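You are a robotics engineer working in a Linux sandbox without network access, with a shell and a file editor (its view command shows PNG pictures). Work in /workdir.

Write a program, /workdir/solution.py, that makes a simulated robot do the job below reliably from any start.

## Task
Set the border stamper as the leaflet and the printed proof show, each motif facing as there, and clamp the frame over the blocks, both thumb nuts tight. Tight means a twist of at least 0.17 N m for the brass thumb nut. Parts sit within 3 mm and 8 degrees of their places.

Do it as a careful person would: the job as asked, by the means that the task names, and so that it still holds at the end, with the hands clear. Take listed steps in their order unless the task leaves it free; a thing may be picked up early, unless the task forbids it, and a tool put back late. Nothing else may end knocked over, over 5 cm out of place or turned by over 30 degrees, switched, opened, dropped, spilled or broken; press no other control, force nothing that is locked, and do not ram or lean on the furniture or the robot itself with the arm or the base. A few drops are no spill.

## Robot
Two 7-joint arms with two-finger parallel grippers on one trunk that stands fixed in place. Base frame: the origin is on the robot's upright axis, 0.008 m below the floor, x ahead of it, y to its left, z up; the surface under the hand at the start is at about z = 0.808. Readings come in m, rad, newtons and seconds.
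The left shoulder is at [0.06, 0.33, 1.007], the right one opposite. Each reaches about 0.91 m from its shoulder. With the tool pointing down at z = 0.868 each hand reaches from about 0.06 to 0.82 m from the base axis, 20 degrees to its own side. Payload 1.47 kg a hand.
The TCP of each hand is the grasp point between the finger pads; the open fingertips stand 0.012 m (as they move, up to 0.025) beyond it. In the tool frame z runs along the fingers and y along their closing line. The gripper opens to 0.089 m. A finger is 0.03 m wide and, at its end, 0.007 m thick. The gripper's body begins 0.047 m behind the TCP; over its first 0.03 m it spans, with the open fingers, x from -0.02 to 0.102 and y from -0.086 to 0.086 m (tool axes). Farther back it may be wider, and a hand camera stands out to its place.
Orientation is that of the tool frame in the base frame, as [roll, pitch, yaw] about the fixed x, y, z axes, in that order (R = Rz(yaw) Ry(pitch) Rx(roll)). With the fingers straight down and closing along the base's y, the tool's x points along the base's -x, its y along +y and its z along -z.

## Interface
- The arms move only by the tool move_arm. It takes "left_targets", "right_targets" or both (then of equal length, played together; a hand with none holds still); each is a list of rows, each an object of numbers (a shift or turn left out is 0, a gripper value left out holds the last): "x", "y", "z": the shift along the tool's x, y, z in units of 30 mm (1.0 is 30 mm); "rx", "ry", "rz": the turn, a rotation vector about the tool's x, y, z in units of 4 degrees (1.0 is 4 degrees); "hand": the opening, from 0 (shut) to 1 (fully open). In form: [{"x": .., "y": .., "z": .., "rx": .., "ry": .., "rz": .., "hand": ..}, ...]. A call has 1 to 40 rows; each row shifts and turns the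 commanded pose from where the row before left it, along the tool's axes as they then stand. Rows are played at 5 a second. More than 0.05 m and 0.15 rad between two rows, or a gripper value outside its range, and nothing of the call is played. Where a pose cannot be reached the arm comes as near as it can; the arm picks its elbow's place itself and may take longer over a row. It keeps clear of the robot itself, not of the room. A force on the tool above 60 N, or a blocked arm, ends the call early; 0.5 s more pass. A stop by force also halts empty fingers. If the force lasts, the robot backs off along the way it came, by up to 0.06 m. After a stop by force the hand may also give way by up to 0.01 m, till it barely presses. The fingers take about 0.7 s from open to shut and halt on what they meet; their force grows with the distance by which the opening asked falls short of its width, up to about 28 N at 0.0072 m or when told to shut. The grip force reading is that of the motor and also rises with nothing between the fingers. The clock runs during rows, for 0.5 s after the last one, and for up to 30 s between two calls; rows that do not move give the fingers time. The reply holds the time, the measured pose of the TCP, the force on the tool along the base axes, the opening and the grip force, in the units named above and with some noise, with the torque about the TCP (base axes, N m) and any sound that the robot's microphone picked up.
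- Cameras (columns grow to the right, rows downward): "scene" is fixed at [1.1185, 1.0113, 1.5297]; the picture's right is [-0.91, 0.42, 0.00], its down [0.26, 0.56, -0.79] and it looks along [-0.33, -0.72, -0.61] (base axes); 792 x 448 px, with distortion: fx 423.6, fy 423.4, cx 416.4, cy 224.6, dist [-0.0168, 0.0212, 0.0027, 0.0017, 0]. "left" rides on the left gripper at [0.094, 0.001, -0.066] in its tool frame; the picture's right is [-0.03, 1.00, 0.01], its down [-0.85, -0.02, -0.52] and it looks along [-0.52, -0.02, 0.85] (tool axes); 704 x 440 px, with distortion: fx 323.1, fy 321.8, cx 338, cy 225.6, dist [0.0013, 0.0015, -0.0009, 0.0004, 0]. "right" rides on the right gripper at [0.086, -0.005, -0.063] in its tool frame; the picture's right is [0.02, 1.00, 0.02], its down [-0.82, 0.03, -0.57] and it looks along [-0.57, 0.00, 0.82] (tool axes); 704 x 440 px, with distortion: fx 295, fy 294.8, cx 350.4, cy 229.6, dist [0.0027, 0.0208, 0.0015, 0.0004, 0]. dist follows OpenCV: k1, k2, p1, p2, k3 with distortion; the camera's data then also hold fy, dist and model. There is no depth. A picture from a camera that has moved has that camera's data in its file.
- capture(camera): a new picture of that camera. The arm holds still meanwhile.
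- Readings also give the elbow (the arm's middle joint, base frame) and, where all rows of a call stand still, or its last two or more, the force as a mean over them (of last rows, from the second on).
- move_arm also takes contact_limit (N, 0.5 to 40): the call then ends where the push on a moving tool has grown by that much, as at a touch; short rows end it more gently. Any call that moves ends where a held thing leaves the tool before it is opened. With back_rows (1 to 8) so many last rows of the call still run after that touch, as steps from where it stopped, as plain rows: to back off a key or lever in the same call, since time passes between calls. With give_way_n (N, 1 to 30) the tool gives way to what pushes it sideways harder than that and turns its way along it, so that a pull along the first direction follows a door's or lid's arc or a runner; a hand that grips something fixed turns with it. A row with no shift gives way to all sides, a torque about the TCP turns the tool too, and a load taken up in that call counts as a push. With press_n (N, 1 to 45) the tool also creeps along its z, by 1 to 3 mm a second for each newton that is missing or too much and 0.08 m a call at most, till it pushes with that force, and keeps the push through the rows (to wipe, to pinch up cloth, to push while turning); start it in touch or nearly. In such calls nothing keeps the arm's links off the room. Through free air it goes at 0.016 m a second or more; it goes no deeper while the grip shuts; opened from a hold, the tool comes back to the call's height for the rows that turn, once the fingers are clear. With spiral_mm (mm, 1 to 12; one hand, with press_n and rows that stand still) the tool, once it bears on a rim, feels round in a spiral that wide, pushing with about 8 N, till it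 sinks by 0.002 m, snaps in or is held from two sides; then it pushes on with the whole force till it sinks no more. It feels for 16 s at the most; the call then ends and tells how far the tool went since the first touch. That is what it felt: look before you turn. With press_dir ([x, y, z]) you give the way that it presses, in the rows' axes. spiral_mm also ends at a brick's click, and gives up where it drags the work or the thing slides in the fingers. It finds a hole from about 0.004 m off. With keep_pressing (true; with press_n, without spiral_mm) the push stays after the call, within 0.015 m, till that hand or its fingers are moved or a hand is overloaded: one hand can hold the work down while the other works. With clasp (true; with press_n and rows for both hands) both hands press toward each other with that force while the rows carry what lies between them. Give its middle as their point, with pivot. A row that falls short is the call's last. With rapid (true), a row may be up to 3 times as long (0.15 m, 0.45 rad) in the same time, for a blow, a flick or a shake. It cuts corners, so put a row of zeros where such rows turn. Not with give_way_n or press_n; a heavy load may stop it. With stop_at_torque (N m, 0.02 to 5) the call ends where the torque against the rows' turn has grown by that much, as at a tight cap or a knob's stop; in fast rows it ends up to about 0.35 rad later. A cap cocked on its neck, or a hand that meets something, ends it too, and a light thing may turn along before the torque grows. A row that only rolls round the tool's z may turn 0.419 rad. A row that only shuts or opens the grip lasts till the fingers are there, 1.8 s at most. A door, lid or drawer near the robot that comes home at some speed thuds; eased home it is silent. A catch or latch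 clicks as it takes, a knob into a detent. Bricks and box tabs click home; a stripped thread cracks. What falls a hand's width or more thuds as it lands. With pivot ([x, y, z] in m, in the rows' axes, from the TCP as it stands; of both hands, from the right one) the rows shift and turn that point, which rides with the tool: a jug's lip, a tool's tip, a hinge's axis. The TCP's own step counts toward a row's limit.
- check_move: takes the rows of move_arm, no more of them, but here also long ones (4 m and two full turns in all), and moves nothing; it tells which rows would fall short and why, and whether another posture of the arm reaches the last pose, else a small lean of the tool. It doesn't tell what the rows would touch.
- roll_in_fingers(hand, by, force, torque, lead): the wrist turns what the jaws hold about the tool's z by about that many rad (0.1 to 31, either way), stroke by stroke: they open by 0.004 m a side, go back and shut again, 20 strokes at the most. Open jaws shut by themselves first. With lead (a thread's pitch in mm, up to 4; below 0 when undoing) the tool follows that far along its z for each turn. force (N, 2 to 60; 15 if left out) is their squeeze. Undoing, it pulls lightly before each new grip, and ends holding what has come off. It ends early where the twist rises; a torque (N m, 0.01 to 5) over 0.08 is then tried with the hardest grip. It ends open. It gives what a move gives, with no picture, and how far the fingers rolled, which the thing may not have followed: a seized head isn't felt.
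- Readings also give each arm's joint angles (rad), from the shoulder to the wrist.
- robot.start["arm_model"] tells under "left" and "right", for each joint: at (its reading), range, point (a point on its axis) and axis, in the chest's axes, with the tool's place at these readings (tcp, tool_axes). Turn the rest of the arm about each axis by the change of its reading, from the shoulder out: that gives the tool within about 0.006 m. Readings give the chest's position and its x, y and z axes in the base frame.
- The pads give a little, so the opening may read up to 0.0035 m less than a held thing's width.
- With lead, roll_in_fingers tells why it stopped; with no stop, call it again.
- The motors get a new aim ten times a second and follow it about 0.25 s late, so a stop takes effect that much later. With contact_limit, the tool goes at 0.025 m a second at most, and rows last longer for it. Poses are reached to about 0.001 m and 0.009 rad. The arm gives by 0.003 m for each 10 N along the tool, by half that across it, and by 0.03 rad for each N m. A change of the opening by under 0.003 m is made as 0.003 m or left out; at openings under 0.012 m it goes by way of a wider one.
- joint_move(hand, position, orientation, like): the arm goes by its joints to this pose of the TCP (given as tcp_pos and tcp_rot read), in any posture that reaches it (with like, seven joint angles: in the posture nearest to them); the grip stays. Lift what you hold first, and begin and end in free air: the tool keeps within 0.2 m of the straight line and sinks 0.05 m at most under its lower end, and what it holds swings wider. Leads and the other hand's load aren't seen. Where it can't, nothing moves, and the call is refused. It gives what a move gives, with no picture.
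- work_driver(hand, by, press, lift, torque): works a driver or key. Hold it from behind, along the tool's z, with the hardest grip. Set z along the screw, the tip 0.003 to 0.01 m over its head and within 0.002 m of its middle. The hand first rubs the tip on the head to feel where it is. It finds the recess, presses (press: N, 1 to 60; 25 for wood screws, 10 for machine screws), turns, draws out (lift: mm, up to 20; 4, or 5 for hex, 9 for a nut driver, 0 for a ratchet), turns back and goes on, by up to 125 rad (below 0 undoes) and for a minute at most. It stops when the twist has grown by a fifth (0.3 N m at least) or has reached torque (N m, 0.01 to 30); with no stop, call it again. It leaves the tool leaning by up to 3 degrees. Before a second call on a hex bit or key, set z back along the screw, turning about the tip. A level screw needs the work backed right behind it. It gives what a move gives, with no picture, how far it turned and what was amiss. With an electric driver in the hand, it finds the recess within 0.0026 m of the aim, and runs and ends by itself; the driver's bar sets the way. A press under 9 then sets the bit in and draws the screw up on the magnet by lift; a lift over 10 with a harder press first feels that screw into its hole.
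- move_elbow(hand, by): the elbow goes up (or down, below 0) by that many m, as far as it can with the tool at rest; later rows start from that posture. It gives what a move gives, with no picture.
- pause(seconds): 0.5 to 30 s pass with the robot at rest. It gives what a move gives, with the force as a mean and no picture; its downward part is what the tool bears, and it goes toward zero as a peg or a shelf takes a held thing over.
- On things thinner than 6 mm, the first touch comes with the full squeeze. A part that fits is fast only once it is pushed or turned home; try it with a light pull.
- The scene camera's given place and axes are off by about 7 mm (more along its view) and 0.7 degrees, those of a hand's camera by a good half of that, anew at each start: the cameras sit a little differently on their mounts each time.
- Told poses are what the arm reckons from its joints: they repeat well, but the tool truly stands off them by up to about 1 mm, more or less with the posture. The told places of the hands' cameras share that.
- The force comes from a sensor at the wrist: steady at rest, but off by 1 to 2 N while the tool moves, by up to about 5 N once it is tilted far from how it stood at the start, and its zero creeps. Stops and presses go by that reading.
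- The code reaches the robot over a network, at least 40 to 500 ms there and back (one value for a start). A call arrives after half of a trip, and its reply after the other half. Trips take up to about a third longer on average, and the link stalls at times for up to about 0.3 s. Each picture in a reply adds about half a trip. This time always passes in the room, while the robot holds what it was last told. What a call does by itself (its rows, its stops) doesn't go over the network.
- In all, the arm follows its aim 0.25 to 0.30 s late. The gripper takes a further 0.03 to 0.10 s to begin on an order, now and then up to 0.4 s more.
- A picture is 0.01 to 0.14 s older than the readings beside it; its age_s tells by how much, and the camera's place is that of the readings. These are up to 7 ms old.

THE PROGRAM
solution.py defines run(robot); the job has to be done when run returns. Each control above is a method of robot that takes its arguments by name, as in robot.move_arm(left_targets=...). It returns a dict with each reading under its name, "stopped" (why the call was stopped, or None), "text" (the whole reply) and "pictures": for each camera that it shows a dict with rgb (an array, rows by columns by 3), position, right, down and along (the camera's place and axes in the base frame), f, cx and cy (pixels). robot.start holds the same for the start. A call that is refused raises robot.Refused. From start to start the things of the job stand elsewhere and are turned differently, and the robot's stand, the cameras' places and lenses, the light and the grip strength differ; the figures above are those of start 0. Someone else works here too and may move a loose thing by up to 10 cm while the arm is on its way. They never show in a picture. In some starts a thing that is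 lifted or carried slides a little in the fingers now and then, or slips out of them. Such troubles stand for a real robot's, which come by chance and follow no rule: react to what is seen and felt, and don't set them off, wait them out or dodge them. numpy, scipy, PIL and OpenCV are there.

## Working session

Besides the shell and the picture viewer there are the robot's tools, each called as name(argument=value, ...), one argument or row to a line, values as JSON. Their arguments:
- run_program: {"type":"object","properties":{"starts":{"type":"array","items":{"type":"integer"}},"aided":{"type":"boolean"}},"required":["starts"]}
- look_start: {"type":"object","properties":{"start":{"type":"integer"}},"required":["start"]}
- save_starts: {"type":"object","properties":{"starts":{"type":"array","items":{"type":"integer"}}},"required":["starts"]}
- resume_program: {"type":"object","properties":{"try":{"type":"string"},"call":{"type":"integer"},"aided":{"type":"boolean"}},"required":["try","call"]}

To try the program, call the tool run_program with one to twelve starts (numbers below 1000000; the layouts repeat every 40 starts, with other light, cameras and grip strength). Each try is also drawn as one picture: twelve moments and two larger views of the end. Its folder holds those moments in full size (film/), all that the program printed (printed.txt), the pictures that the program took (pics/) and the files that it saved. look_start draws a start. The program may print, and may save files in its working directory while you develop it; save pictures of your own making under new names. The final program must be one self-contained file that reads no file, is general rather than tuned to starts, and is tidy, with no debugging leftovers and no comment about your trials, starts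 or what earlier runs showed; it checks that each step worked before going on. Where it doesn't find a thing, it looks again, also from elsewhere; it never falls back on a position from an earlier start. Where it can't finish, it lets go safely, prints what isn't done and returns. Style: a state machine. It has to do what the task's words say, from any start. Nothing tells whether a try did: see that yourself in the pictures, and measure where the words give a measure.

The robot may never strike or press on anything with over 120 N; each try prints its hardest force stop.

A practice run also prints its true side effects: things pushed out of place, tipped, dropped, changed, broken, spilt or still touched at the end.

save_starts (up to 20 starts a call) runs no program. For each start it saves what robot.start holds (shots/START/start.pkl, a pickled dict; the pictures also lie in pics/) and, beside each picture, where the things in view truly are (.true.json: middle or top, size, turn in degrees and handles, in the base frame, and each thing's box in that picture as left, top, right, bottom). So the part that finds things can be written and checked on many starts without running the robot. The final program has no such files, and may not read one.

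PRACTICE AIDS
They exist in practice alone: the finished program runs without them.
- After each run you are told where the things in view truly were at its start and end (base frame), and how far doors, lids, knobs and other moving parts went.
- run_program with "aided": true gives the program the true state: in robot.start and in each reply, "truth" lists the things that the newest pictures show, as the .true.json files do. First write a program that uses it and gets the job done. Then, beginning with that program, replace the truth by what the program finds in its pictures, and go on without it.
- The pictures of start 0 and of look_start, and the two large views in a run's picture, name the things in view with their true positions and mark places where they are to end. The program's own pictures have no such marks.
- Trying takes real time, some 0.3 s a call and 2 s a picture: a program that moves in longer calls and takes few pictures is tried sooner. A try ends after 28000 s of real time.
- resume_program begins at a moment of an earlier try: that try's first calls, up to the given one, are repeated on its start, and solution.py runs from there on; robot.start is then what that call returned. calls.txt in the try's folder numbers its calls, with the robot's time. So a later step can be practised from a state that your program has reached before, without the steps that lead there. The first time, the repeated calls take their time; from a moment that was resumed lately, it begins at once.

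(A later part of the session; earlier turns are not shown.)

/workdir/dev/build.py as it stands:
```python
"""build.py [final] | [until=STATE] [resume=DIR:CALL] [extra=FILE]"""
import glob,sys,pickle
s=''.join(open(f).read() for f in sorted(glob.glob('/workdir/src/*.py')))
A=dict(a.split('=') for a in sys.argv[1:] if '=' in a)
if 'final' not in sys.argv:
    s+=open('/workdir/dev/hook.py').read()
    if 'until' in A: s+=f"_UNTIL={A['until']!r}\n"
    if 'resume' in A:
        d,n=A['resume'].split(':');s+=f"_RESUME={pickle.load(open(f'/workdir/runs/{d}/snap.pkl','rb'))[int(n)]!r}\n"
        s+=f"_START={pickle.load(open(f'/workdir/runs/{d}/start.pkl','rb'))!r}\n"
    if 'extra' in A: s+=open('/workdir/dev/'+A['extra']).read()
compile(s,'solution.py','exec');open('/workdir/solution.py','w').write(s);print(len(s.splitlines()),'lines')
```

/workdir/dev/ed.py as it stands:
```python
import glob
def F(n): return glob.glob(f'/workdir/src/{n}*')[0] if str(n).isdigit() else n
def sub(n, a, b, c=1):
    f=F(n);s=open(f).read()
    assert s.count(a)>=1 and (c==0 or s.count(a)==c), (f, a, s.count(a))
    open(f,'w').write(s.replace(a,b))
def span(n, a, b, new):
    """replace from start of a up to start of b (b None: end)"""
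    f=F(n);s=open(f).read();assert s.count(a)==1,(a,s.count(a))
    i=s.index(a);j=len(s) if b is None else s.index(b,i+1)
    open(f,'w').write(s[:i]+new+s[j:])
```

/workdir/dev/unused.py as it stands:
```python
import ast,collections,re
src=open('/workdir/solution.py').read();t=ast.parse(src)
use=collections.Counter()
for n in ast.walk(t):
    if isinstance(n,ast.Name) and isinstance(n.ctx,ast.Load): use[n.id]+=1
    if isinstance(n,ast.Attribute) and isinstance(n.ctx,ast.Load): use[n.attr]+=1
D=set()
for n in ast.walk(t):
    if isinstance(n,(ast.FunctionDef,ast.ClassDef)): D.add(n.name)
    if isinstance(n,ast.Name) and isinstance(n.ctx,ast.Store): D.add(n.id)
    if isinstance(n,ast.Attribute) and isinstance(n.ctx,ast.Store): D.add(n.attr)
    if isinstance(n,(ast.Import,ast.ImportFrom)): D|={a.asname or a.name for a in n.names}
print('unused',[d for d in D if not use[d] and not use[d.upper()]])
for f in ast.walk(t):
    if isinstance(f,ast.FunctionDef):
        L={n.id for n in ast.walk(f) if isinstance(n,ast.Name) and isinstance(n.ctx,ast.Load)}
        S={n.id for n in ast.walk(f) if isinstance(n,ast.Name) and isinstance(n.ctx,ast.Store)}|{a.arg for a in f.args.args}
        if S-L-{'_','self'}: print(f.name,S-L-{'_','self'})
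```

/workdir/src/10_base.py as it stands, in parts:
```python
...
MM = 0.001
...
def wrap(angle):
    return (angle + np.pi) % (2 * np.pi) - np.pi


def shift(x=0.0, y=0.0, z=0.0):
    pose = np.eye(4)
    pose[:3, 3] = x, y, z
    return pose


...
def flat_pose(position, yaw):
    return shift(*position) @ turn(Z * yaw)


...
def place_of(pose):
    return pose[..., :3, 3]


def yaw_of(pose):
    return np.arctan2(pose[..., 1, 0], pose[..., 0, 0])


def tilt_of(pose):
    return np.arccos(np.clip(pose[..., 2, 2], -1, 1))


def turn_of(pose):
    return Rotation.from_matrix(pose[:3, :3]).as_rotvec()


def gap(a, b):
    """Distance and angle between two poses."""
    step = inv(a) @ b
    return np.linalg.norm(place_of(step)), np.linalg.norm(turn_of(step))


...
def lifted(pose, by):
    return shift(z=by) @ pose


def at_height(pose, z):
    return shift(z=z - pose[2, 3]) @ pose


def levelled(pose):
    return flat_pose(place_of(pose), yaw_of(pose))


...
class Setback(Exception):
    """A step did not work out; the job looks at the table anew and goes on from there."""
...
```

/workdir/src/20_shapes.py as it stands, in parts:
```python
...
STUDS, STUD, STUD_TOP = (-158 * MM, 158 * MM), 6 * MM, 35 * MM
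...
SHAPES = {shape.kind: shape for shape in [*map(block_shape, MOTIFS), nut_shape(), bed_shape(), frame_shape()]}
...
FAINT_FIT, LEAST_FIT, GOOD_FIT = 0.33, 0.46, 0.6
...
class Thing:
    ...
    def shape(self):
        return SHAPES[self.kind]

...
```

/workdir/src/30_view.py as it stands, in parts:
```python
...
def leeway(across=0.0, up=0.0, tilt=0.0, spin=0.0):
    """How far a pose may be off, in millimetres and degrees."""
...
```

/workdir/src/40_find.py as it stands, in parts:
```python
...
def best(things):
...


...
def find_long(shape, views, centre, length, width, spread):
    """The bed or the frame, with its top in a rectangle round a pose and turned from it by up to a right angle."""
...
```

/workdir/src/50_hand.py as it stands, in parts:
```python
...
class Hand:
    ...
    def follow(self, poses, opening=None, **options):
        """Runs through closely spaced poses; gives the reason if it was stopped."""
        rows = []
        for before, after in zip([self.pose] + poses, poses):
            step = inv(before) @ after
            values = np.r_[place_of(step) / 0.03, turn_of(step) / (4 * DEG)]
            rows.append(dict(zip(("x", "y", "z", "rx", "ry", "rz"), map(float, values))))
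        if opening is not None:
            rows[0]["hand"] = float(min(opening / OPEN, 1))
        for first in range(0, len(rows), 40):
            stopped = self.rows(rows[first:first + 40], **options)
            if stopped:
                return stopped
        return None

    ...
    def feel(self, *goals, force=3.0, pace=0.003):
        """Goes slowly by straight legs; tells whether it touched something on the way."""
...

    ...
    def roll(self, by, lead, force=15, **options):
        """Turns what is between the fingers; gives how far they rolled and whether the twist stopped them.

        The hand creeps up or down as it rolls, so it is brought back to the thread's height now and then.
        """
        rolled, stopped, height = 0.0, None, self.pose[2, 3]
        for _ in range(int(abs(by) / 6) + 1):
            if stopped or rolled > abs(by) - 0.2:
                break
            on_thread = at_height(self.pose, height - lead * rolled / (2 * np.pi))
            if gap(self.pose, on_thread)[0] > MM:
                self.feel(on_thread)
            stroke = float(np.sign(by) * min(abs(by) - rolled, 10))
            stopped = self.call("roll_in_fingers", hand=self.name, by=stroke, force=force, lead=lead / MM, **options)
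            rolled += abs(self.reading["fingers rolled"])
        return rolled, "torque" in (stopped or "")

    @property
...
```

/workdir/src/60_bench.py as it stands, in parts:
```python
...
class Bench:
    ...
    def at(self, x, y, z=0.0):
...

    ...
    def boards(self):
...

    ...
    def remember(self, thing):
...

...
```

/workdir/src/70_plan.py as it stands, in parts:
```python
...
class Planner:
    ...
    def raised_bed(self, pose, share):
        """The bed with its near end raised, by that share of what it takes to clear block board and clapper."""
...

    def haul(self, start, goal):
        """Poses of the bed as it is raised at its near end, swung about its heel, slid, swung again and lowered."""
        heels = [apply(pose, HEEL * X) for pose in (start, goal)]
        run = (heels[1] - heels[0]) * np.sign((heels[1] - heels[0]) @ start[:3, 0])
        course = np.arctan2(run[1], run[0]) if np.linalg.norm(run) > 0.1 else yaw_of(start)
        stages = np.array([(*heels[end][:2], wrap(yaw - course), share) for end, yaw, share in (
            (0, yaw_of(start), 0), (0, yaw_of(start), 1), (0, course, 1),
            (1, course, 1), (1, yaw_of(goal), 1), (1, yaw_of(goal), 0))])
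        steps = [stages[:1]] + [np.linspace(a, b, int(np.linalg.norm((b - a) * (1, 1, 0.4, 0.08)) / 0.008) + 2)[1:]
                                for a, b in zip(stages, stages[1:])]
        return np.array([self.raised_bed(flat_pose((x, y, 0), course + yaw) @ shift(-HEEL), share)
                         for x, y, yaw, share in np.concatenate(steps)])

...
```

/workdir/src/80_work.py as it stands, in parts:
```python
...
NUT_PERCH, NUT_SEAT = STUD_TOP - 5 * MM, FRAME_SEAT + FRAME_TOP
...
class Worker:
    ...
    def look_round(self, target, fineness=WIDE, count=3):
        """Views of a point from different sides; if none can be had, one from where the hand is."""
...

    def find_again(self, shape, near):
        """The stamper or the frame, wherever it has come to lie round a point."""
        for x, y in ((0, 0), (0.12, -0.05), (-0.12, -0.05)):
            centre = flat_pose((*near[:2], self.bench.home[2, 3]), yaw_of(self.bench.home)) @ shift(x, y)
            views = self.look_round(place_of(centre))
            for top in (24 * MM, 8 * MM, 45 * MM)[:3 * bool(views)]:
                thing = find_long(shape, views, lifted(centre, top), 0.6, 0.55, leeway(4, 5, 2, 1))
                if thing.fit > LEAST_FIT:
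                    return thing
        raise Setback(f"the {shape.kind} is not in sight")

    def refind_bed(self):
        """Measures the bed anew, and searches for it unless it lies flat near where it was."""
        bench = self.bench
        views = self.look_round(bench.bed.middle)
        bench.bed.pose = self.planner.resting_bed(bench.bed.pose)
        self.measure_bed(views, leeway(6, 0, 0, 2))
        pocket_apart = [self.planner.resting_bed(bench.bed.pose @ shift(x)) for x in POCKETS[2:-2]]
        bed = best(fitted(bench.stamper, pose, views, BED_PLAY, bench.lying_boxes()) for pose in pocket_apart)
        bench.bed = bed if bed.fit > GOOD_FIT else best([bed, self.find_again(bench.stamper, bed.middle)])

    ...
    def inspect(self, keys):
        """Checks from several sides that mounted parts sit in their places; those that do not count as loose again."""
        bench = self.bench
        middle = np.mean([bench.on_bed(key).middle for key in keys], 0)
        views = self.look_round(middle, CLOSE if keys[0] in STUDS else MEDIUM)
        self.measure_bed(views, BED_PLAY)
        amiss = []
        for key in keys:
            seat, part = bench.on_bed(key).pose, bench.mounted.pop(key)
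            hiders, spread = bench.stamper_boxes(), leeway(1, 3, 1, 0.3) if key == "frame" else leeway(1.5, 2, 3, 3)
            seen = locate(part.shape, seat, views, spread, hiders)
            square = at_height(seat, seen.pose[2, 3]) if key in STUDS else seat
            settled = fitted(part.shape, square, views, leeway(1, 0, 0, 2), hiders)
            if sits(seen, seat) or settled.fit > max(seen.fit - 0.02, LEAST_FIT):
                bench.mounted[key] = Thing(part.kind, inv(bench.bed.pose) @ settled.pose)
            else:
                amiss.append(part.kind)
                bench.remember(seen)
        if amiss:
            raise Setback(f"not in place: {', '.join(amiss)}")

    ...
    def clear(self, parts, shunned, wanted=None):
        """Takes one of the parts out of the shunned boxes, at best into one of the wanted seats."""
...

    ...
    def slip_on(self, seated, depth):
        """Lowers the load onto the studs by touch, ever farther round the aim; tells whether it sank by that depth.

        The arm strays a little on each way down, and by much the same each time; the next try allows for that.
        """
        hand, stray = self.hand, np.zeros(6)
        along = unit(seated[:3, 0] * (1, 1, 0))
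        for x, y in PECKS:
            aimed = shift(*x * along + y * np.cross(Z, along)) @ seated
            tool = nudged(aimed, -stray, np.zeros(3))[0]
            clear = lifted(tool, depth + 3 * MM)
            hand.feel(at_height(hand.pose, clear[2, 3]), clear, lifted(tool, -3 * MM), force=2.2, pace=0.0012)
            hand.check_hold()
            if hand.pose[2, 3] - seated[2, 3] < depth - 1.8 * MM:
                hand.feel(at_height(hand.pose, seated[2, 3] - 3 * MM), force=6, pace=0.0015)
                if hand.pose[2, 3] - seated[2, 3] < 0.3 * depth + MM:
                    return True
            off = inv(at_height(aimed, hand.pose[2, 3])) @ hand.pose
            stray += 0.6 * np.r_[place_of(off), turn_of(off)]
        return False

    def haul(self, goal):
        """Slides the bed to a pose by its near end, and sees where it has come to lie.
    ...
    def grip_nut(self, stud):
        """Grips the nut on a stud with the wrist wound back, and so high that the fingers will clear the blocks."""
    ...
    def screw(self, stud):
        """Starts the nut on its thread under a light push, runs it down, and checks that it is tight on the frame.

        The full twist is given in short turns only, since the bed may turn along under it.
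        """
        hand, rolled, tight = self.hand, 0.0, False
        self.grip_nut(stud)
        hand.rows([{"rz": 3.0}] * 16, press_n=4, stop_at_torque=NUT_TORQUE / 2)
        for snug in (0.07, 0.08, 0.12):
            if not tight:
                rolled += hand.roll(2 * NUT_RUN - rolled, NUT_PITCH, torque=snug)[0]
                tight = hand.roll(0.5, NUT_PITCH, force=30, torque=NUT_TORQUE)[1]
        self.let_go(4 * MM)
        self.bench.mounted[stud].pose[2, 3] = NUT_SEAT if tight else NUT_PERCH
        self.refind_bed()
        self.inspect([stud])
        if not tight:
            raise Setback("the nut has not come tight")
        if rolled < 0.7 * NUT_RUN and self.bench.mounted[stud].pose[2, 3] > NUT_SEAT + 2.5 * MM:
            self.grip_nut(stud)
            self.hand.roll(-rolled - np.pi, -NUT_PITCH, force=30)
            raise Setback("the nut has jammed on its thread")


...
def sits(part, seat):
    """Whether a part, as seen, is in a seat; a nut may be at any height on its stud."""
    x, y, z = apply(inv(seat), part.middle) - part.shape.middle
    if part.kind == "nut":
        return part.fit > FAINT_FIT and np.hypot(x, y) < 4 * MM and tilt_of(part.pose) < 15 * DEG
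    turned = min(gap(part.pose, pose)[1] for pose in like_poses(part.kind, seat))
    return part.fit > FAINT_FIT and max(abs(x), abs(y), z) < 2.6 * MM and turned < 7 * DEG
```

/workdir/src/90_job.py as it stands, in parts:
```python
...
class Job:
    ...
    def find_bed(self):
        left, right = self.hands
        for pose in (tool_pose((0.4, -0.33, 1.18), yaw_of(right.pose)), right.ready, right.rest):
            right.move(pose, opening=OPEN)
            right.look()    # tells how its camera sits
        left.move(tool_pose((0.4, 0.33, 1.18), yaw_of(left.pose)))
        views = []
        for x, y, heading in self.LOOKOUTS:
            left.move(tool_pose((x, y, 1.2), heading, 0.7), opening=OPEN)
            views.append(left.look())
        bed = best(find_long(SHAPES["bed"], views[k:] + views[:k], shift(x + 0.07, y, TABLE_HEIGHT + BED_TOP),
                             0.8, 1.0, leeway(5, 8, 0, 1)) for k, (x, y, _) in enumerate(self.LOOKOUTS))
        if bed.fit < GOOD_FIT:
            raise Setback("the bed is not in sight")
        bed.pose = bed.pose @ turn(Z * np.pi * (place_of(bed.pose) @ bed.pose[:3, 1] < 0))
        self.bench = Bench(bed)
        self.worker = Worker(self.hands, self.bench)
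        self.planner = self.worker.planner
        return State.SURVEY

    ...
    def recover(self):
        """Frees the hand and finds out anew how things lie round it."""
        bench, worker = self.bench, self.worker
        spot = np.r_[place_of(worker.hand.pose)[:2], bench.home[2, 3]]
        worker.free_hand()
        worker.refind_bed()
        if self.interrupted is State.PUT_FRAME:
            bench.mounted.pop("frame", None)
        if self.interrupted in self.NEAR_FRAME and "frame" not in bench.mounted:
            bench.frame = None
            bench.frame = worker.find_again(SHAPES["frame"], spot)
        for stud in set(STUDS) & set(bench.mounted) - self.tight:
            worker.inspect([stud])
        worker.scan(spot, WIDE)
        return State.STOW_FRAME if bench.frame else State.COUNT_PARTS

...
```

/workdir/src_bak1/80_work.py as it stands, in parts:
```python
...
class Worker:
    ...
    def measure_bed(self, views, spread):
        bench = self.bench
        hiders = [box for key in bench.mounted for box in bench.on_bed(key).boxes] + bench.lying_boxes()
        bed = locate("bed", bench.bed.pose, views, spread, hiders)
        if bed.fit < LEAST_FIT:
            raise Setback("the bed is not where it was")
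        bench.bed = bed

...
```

```bash
cd /workdir && dev/lg 048_start41 575 640 150 | head -70; grep -n "STUD_TOP\|FLANGE_TOP\|POCKET_FLOOR\|FRAME_TOP" src/20_shapes.py | head
```

```text
[575 p107] feel True [-4. -4.7 5.8] -0.48 [-0.9 0.3 -0.1]
[576 p107] feel True [0.1 0. 5.8] -0.00 [-0.7 0.2 0.5]
[577 p107] feel True [-5. -8.2 5.8] -0.53 [-1. 0.3 -0.1]
[578 p107] feel True [ 0.1 -0.1 5.9] -0.00 [-0.8 0.3 0.6]
[579 p107] feel True [-2.6 -6.3 5.9] -0.58 [-1. 0.3 0. ]
[580 p107] feel True [ 0. -0.1 5.9] -0.00 [-0.7 0.4 0.5]
[581 p107] feel True [-5.8 -8.2 5.9] -0.62 [-0.9 0.3 -0.1]
[582 p107] feel True [0.1 0. 5.9] -0.00 [-0.8 0.4 0.5]
[583 p107] feel True [ -4.1 -10.3 5.9] -0.67 [-0.9 0.5 -0.2]
[584 p107] feel True [ 0. -0.1 5.9] 0.00 [-1. 0.6 0.7]
[585 p107] feel True [-3.8 -8.1 6. ] -0.72 [-1. 0. -0.1]
[586 p107] feel True [0. 0. 5.9] -0.00 [-0.9 0.1 0.6]
[587 p107] feel True [ -6.6 -12.3 6. ] -0.76 [-1.2 0.3 -0.2]
[588 p107] feel True [0.1 0. 6. ] -0.00 [-1.1 0.3 0.6]
[589 p107] feel True [ -3.2 -11.3 6. ] -0.81 [-1.2 0.3 -0.2]
[590 p107] feel True [ 0.1 -0.1 6. ] -0.00 [-1. 0.3 0.8]
[591 p107] feel True [ -5.9 -11.5 6. ] -0.86 [-1.2 0.3 -0.2]
[592 p107] feel True [0.1 0. 6. ] -0.00 [-1.1 0.4 0.9]
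[593 p107] feel True [ -5.7 -15.6 6. ] -0.91 [-1.1 0.3 -0.2]
[594 p107] feel True [0. 0. 6.] -0.00 [-1.1 0.3 0.7]
[595 p107] feel True [ -3.4 -12.4 6. ] -0.96 [-1.5 0.3 0.3]
[596 p107] feel True [ 0.1 -0.2 6. ] 0.00 [-0.9 0.3 0.5]
[597 p107] feel True [ -7.5 -16.1 6. ] -1.01 [-1.4 0.5 0.1]
[598 p107] feel True [ 0.1 -0.1 6. ] 0.00 [-0.8 0.5 0.5]
[599 p107] feel True [ -4.5 -16.9 6. ] -1.06 [-2. 1.2 0. ]
[600 p107] feel True [ 0.1 -0.1 6. ] 0.00 [-0.6 0.5 0.4]
[601 p107] feel True [ -5.5 -14.7 6. ] -1.10 [-0.9 0.6 -0.2]
[602 p107] feel True [ 0. -0.1 5.9] 0.00 [-0.5 0.4 0.4]
[603 p107] feel True [ -7.9 -20.1 6. ] -1.15 [-0.8 0.6 -0.3]
[604 p107] feel True [0.1 0. 5.9] 0.00 [-0.5 0.4 0.3]
[605 p107] feel True [ -3.8 -17.4 5.9] -1.20 [-0.8 0.5 -0.2]
[606 p107] feel True [ 0.1 -0.1 5.9] 0.00 [-0.4 0.5 0.5]
[607 p107] feel True [ -7.9 -19. 6. ] -1.25 [-0.9 0.6 0. ]
[608 p107] feel True [0. 0. 5.9] 0.00 [-0.5 0.5 0.4]
[608 p107] FIT False left nut tool off [ 1.1 -0.9 -2.9] lean 3 head 0
[612 p108] load (0.1 -0.1 34.3 y180.0 t177.5) err[-0. -0.5 0.4] y14.2 t3
[612 p108] bed True (328.4 -11.7 6.6 y-3.0 t0.4) 0.38 err[ 2.3 -0.5 -4.9] y-0.4 t3
[613 p108] feel True [-0.8 -0.5 10.2] -0.12 [-2.4 -1.5 -9.4]
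[614 p108] feel True [-1.1 -1.1 10.9] -0.20 [-1.6 -1. -9. ]
[615 p108] feel True [-0.2 -1. 7.2] 0.24 [-1.9 -0.5 -8.3]
[616 p108] feel True [-0.1 0. 9.6] 0.02 [-1.4 -0.6 -9.1]
[617 p108] feel True [ 0.3 -0. 15.9] 0.09 [-0.6 0. 0.8]
[617 p108] !! PUT_NUT: the nut has slipped out of the fingers 
[617 p108] RECOVER cpu 360
[629 p111] bed True (328.7 -12.3 6.0 y-3.4 t0.0) 0.71 err[-0.4 -0.4 0.5] y0.3 t0
[638 p114] parts nut(458.3 -157.0 12.6 y95.2 t89.4)0.78
[638 p114] COUNT_PARTS cpu 419
82:POCKETS, POCKET_FLOOR = np.arange(-4, 5) * 30 * MM, 10.5 * MM
83:STUDS, STUD, STUD_TOP = (-158 * MM, 158 * MM), 6 * MM, 35 * MM
85:FLANGE, FLANGE_TOP, BODY, BODY_TOP, BLOCK_TOP = 26 * MM, 5 * MM, 20 * MM, 20.5 * MM, 23 * MM
86:FRAME_LENGTH, FRAME_WIDTH, FRAME_TOP, WINDOW = 346 * MM, 42 * MM, 8 * MM, (265 * MM, 23 * MM)
107:    shape = Shape(kind, 2.5 * MM, 11 * MM).prism(rectangle(FLANGE, FLANGE), 0, FLANGE_TOP)
108:    return shape.prism(rectangle(BODY, BODY), FLANGE_TOP, BODY_TOP).rim(MOTIFS[kind], BLOCK_TOP)
118:    shape.solid(rectangle(BED_LENGTH, BED_WIDTH), 2 * MM, POCKET_FLOOR)
122:        shape.prism(circle(STUD / 2, x), BED_TOP, STUD_TOP - 2 * MM)
127:    shape = Shape("frame", 5 * MM, FRAME_TOP).walls(rectangle(FRAME_LENGTH, FRAME_WIDTH), 0, FRAME_TOP)
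128:    shape.walls(rectangle(*WINDOW), 0, FRAME_TOP)
```

```bash
cd /workdir/dev && cat > t.py <<'EOF'
from ed import *
sub(80, '''        hand, rolled, tight = self.hand, 0.0, False
        self.grip_nut(stud)
''', '''        self.grip_nut(stud)
        hand, rolled, tight = self.hand, 0.0, False
''')
sub(50, '''            rolled += abs(self.reading["fingers rolled"])
        return rolled, "torque" in (stopped or "")
''', '''            if stopped and "torque" not in stopped:
                raise Setback(stopped)
            rolled += abs(self.reading["fingers rolled"])
        return rolled, bool(stopped)
''')
sub(80, '''tells whether it sank by that depth.

        The arm strays''', '''tells whether it is on.

        It is on when it has sunk by that depth, or when a thread has caught it so that it no longer lifts off.
        The arm strays''')
sub(80, '''< 0.3 * depth + MM:''', '''< depth / 4 + 2 * MM:''')
sub(80, '''            stray += 0.6 * np.r_[place_of(off), turn_of(off)]
''', '''            stray += 0.6 * np.r_[place_of(off), turn_of(off)]
            if hand.feel(at_height(hand.pose, clear[2, 3]), force=6) and hand.holds:
                return True
''')
sub(80, '''                amiss.append(part.kind)
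                bench.remember(seen)
''', '''                amiss.append(part.kind)
                if key not in STUDS or seen.fit > LEAST_FIT:
                    bench.remember(seen)
''')
sub(80, "return part.fit > FAINT_FIT and np.hypot(x, y) < 4 * MM", "return part.fit > LEAST_FIT and np.hypot(x, y) < 4 * MM")
span(80, "    def find_again(", "    def refind_bed", '''    def find_again(self, shape, near):
        """The stamper or the frame, wherever it has come to lie: round a point, or else near one of the boards."""
        bench, found = self.bench, []
        point = flat_pose((*near[:2], bench.home[2, 3]), yaw_of(bench.home))
        for centre in (point, bench.at(0, -0.08), bench.at(0.3, -0.07), point @ shift(0.12), point @ shift(-0.12)):
            views = self.look_round(place_of(centre))
            for top in (24 * MM, 8 * MM, 45 * MM):
                found.append(find_long(shape, views, lifted(centre, top), 0.6, 0.55, leeway(4, 5, 2, 1)))
                if found[-1].fit > GOOD_FIT:
                    return found[-1]
        if best(found).fit < LEAST_FIT:
            raise Setback(f"the {shape.kind} is not in sight")
        return best(found)

''')
sub(80, '''        if stopped:
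            raise Setback(f"the bed did not slide''', '''        if stopped and gap(bed.pose, poses[-1])[0] > 4 * MM:
            raise Setback(f"the bed did not slide''')
sub(70, '''        stages = np.array([(*heels[end][:2], wrap(yaw - course), share) for end, yaw, share in (
            (0, yaw_of(start), 0),''', '''        lying = min(tilt_of(start) / tilt_of(self.raised_bed(levelled(start), 1)), 1)
        stages = np.array([(*heels[end][:2], wrap(yaw - course), share) for end, yaw, share in (
            (0, yaw_of(start), lying),''')
sub(90, '''        if bed.fit < GOOD_FIT:
            raise Setback("the bed is not in sight")''', '''        if bed.fit < LEAST_FIT:
            raise Setback("the bed is not in sight")''')
sub(90, '''        """Frees the hand and finds out anew how things lie round it."""''', '''        """Frees the hand and finds out anew how things lie round it; a nut that slipped may have stayed on a stud."""''')
sub(90, '''            bench.frame = None
            bench.frame = worker.find_again(SHAPES["frame"], spot)
        for stud in set(STUDS) & set(bench.mounted) - self.tight:
            worker.inspect([stud])
''', '''            near, bench.frame = bench.frame.middle if bench.frame else spot, None
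            bench.frame = worker.find_again(SHAPES["frame"], near)
        for stud in set(STUDS) - self.tight if "frame" in bench.mounted else ():
            bench.mounted.setdefault(stud, Thing("nut", shift(stud, 0, NUT_PERCH)))
            with contextlib.suppress(Setback):
                worker.inspect([stud])
''')
EOF
timeout 60 python t.py; cd ..; grep -ah "confirm.* frame" runs/04[3-8]*/log.txt | grep -o ") 0\.[0-9]*" | sort | uniq -c | tr '\n' ' '; grep -ah "  roll " runs/04[78]*/log.txt | cut -d']' -f2 | cut -c1-60 | sed 's/[0-9.]\+/N/g' | sort | uniq -c
```

```text
      1 ) 0.58       2 ) 0.59       2 ) 0.60       7 ) 0.61       6 ) 0.62       8 ) 0.63       7 ) 0.64      10 ) 0.65       3 ) 0.66       8 ) 0.67       6 ) 0.68       3 ) 0.69       1 ) 0.70       1 ) 0.72      78    roll None N z N 
      1    roll the grip shut on nothing N z N bow: [N
      1    roll the grip shut on nothing N z N w: [-N,
     11    roll the jaws are shut, and hold nothing N z N N
      5    roll the jaws are shut, and hold nothing N z N N,
     64    roll the twist at the wrist rose to the torque asked for 
```

```bash
cd /workdir && diff -r src src_bak6; awk 'length>120 {print FILENAME": "FNR}' src/*.py
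```

```text
diff -r src/50_hand.py src_bak6/50_hand.py
244,245d243
<             if stopped and "torque" not in stopped:
<                 raise Setback(stopped)
247c245
<         return rolled, bool(stopped)
---
>         return rolled, "torque" in (stopped or "")
diff -r src/70_plan.py src_bak6/70_plan.py
269d268
<         lying = min(tilt_of(start) / tilt_of(self.raised_bed(levelled(start), 1)), 1)
271c270
<             (0, yaw_of(start), lying), (0, yaw_of(start), 1), (0, course, 1),
---
>             (0, yaw_of(start), 0), (0, yaw_of(start), 1), (0, course, 1),
diff -r src/80_work.py src_bak6/80_work.py
72,75c72,74
<         """The stamper or the frame, wherever it has come to lie: round a point, or else near one of the boards."""
<         bench, found = self.bench, []
<         point = flat_pose((*near[:2], bench.home[2, 3]), yaw_of(bench.home))
<         for centre in (point, bench.at(0, -0.08), bench.at(0.3, -0.07), point @ shift(0.12), point @ shift(-0.12)):
---
>         """The stamper or the frame, wherever it has come to lie round a point."""
>         for x, y in ((0, 0), (0.12, -0.05), (-0.12, -0.05)):
>             centre = flat_pose((*near[:2], self.bench.home[2, 3]), yaw_of(self.bench.home)) @ shift(x, y)
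77,83c76,80
<             for top in (24 * MM, 8 * MM, 45 * MM):
<                 found.append(find_long(shape, views, lifted(centre, top), 0.6, 0.55, leeway(4, 5, 2, 1)))
<                 if found[-1].fit > GOOD_FIT:
<                     return found[-1]
<         if best(found).fit < LEAST_FIT:
<             raise Setback(f"the {shape.kind} is not in sight")
<         return best(found)
---
>             for top in (24 * MM, 8 * MM, 45 * MM)[:3 * bool(views)]:
>                 thing = find_long(shape, views, lifted(centre, top), 0.6, 0.55, leeway(4, 5, 2, 1))
>                 if thing.fit > LEAST_FIT:
>                     return thing
>         raise Setback(f"the {shape.kind} is not in sight")
120,121c117
<                 if key not in STUDS or seen.fit > LEAST_FIT:
<                     bench.remember(seen)
---
>                 bench.remember(seen)
326c322
<         """Lowers the load onto the studs by touch, ever farther round the aim; tells whether it is on.
---
>         """Lowers the load onto the studs by touch, ever farther round the aim; tells whether it sank by that depth.
328d323
<         It is on when it has sunk by that depth, or when a thread has caught it so that it no longer lifts off.
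341c336
<                 if hand.pose[2, 3] - seated[2, 3] < depth / 4 + 2 * MM:
---
>                 if hand.pose[2, 3] - seated[2, 3] < 0.3 * depth + MM:
345,346d339
<             if hand.feel(at_height(hand.pose, clear[2, 3]), force=6) and hand.holds:
<                 return True
378c371
<         if stopped and gap(bed.pose, poses[-1])[0] > 4 * MM:
---
>         if stopped:
397d389
<         self.grip_nut(stud)
398a391
>         self.grip_nut(stud)
426c419
<         return part.fit > LEAST_FIT and np.hypot(x, y) < 4 * MM and tilt_of(part.pose) < 15 * DEG
---
>         return part.fit > FAINT_FIT and np.hypot(x, y) < 4 * MM and tilt_of(part.pose) < 15 * DEG
diff -r src/90_job.py src_bak6/90_job.py
106c106
<         if bed.fit < LEAST_FIT:
---
>         if bed.fit < GOOD_FIT:
240c240
<         """Frees the hand and finds out anew how things lie round it; a nut that slipped may have stayed on a stud."""
---
>         """Frees the hand and finds out anew how things lie round it."""
248,253c248,251
<             near, bench.frame = bench.frame.middle if bench.frame else spot, None
<             bench.frame = worker.find_again(SHAPES["frame"], near)
<         for stud in set(STUDS) - self.tight if "frame" in bench.mounted else ():
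<             bench.mounted.setdefault(stud, Thing("nut", shift(stud, 0, NUT_PERCH)))
<             with contextlib.suppress(Setback):
<                 worker.inspect([stud])
---
>             bench.frame = None
>             bench.frame = worker.find_again(SHAPES["frame"], spot)
>         for stud in set(STUDS) & set(bench.mounted) - self.tight:
>             worker.inspect([stud])
```

```bash
cd /workdir && cp -r src src_bak7 && timeout 60 python dev/build.py && timeout 60 python dev/unused.py
```

```text
2343 lines
unused ['__getattr__', '__init__', '_']
_looked {'v'}
```

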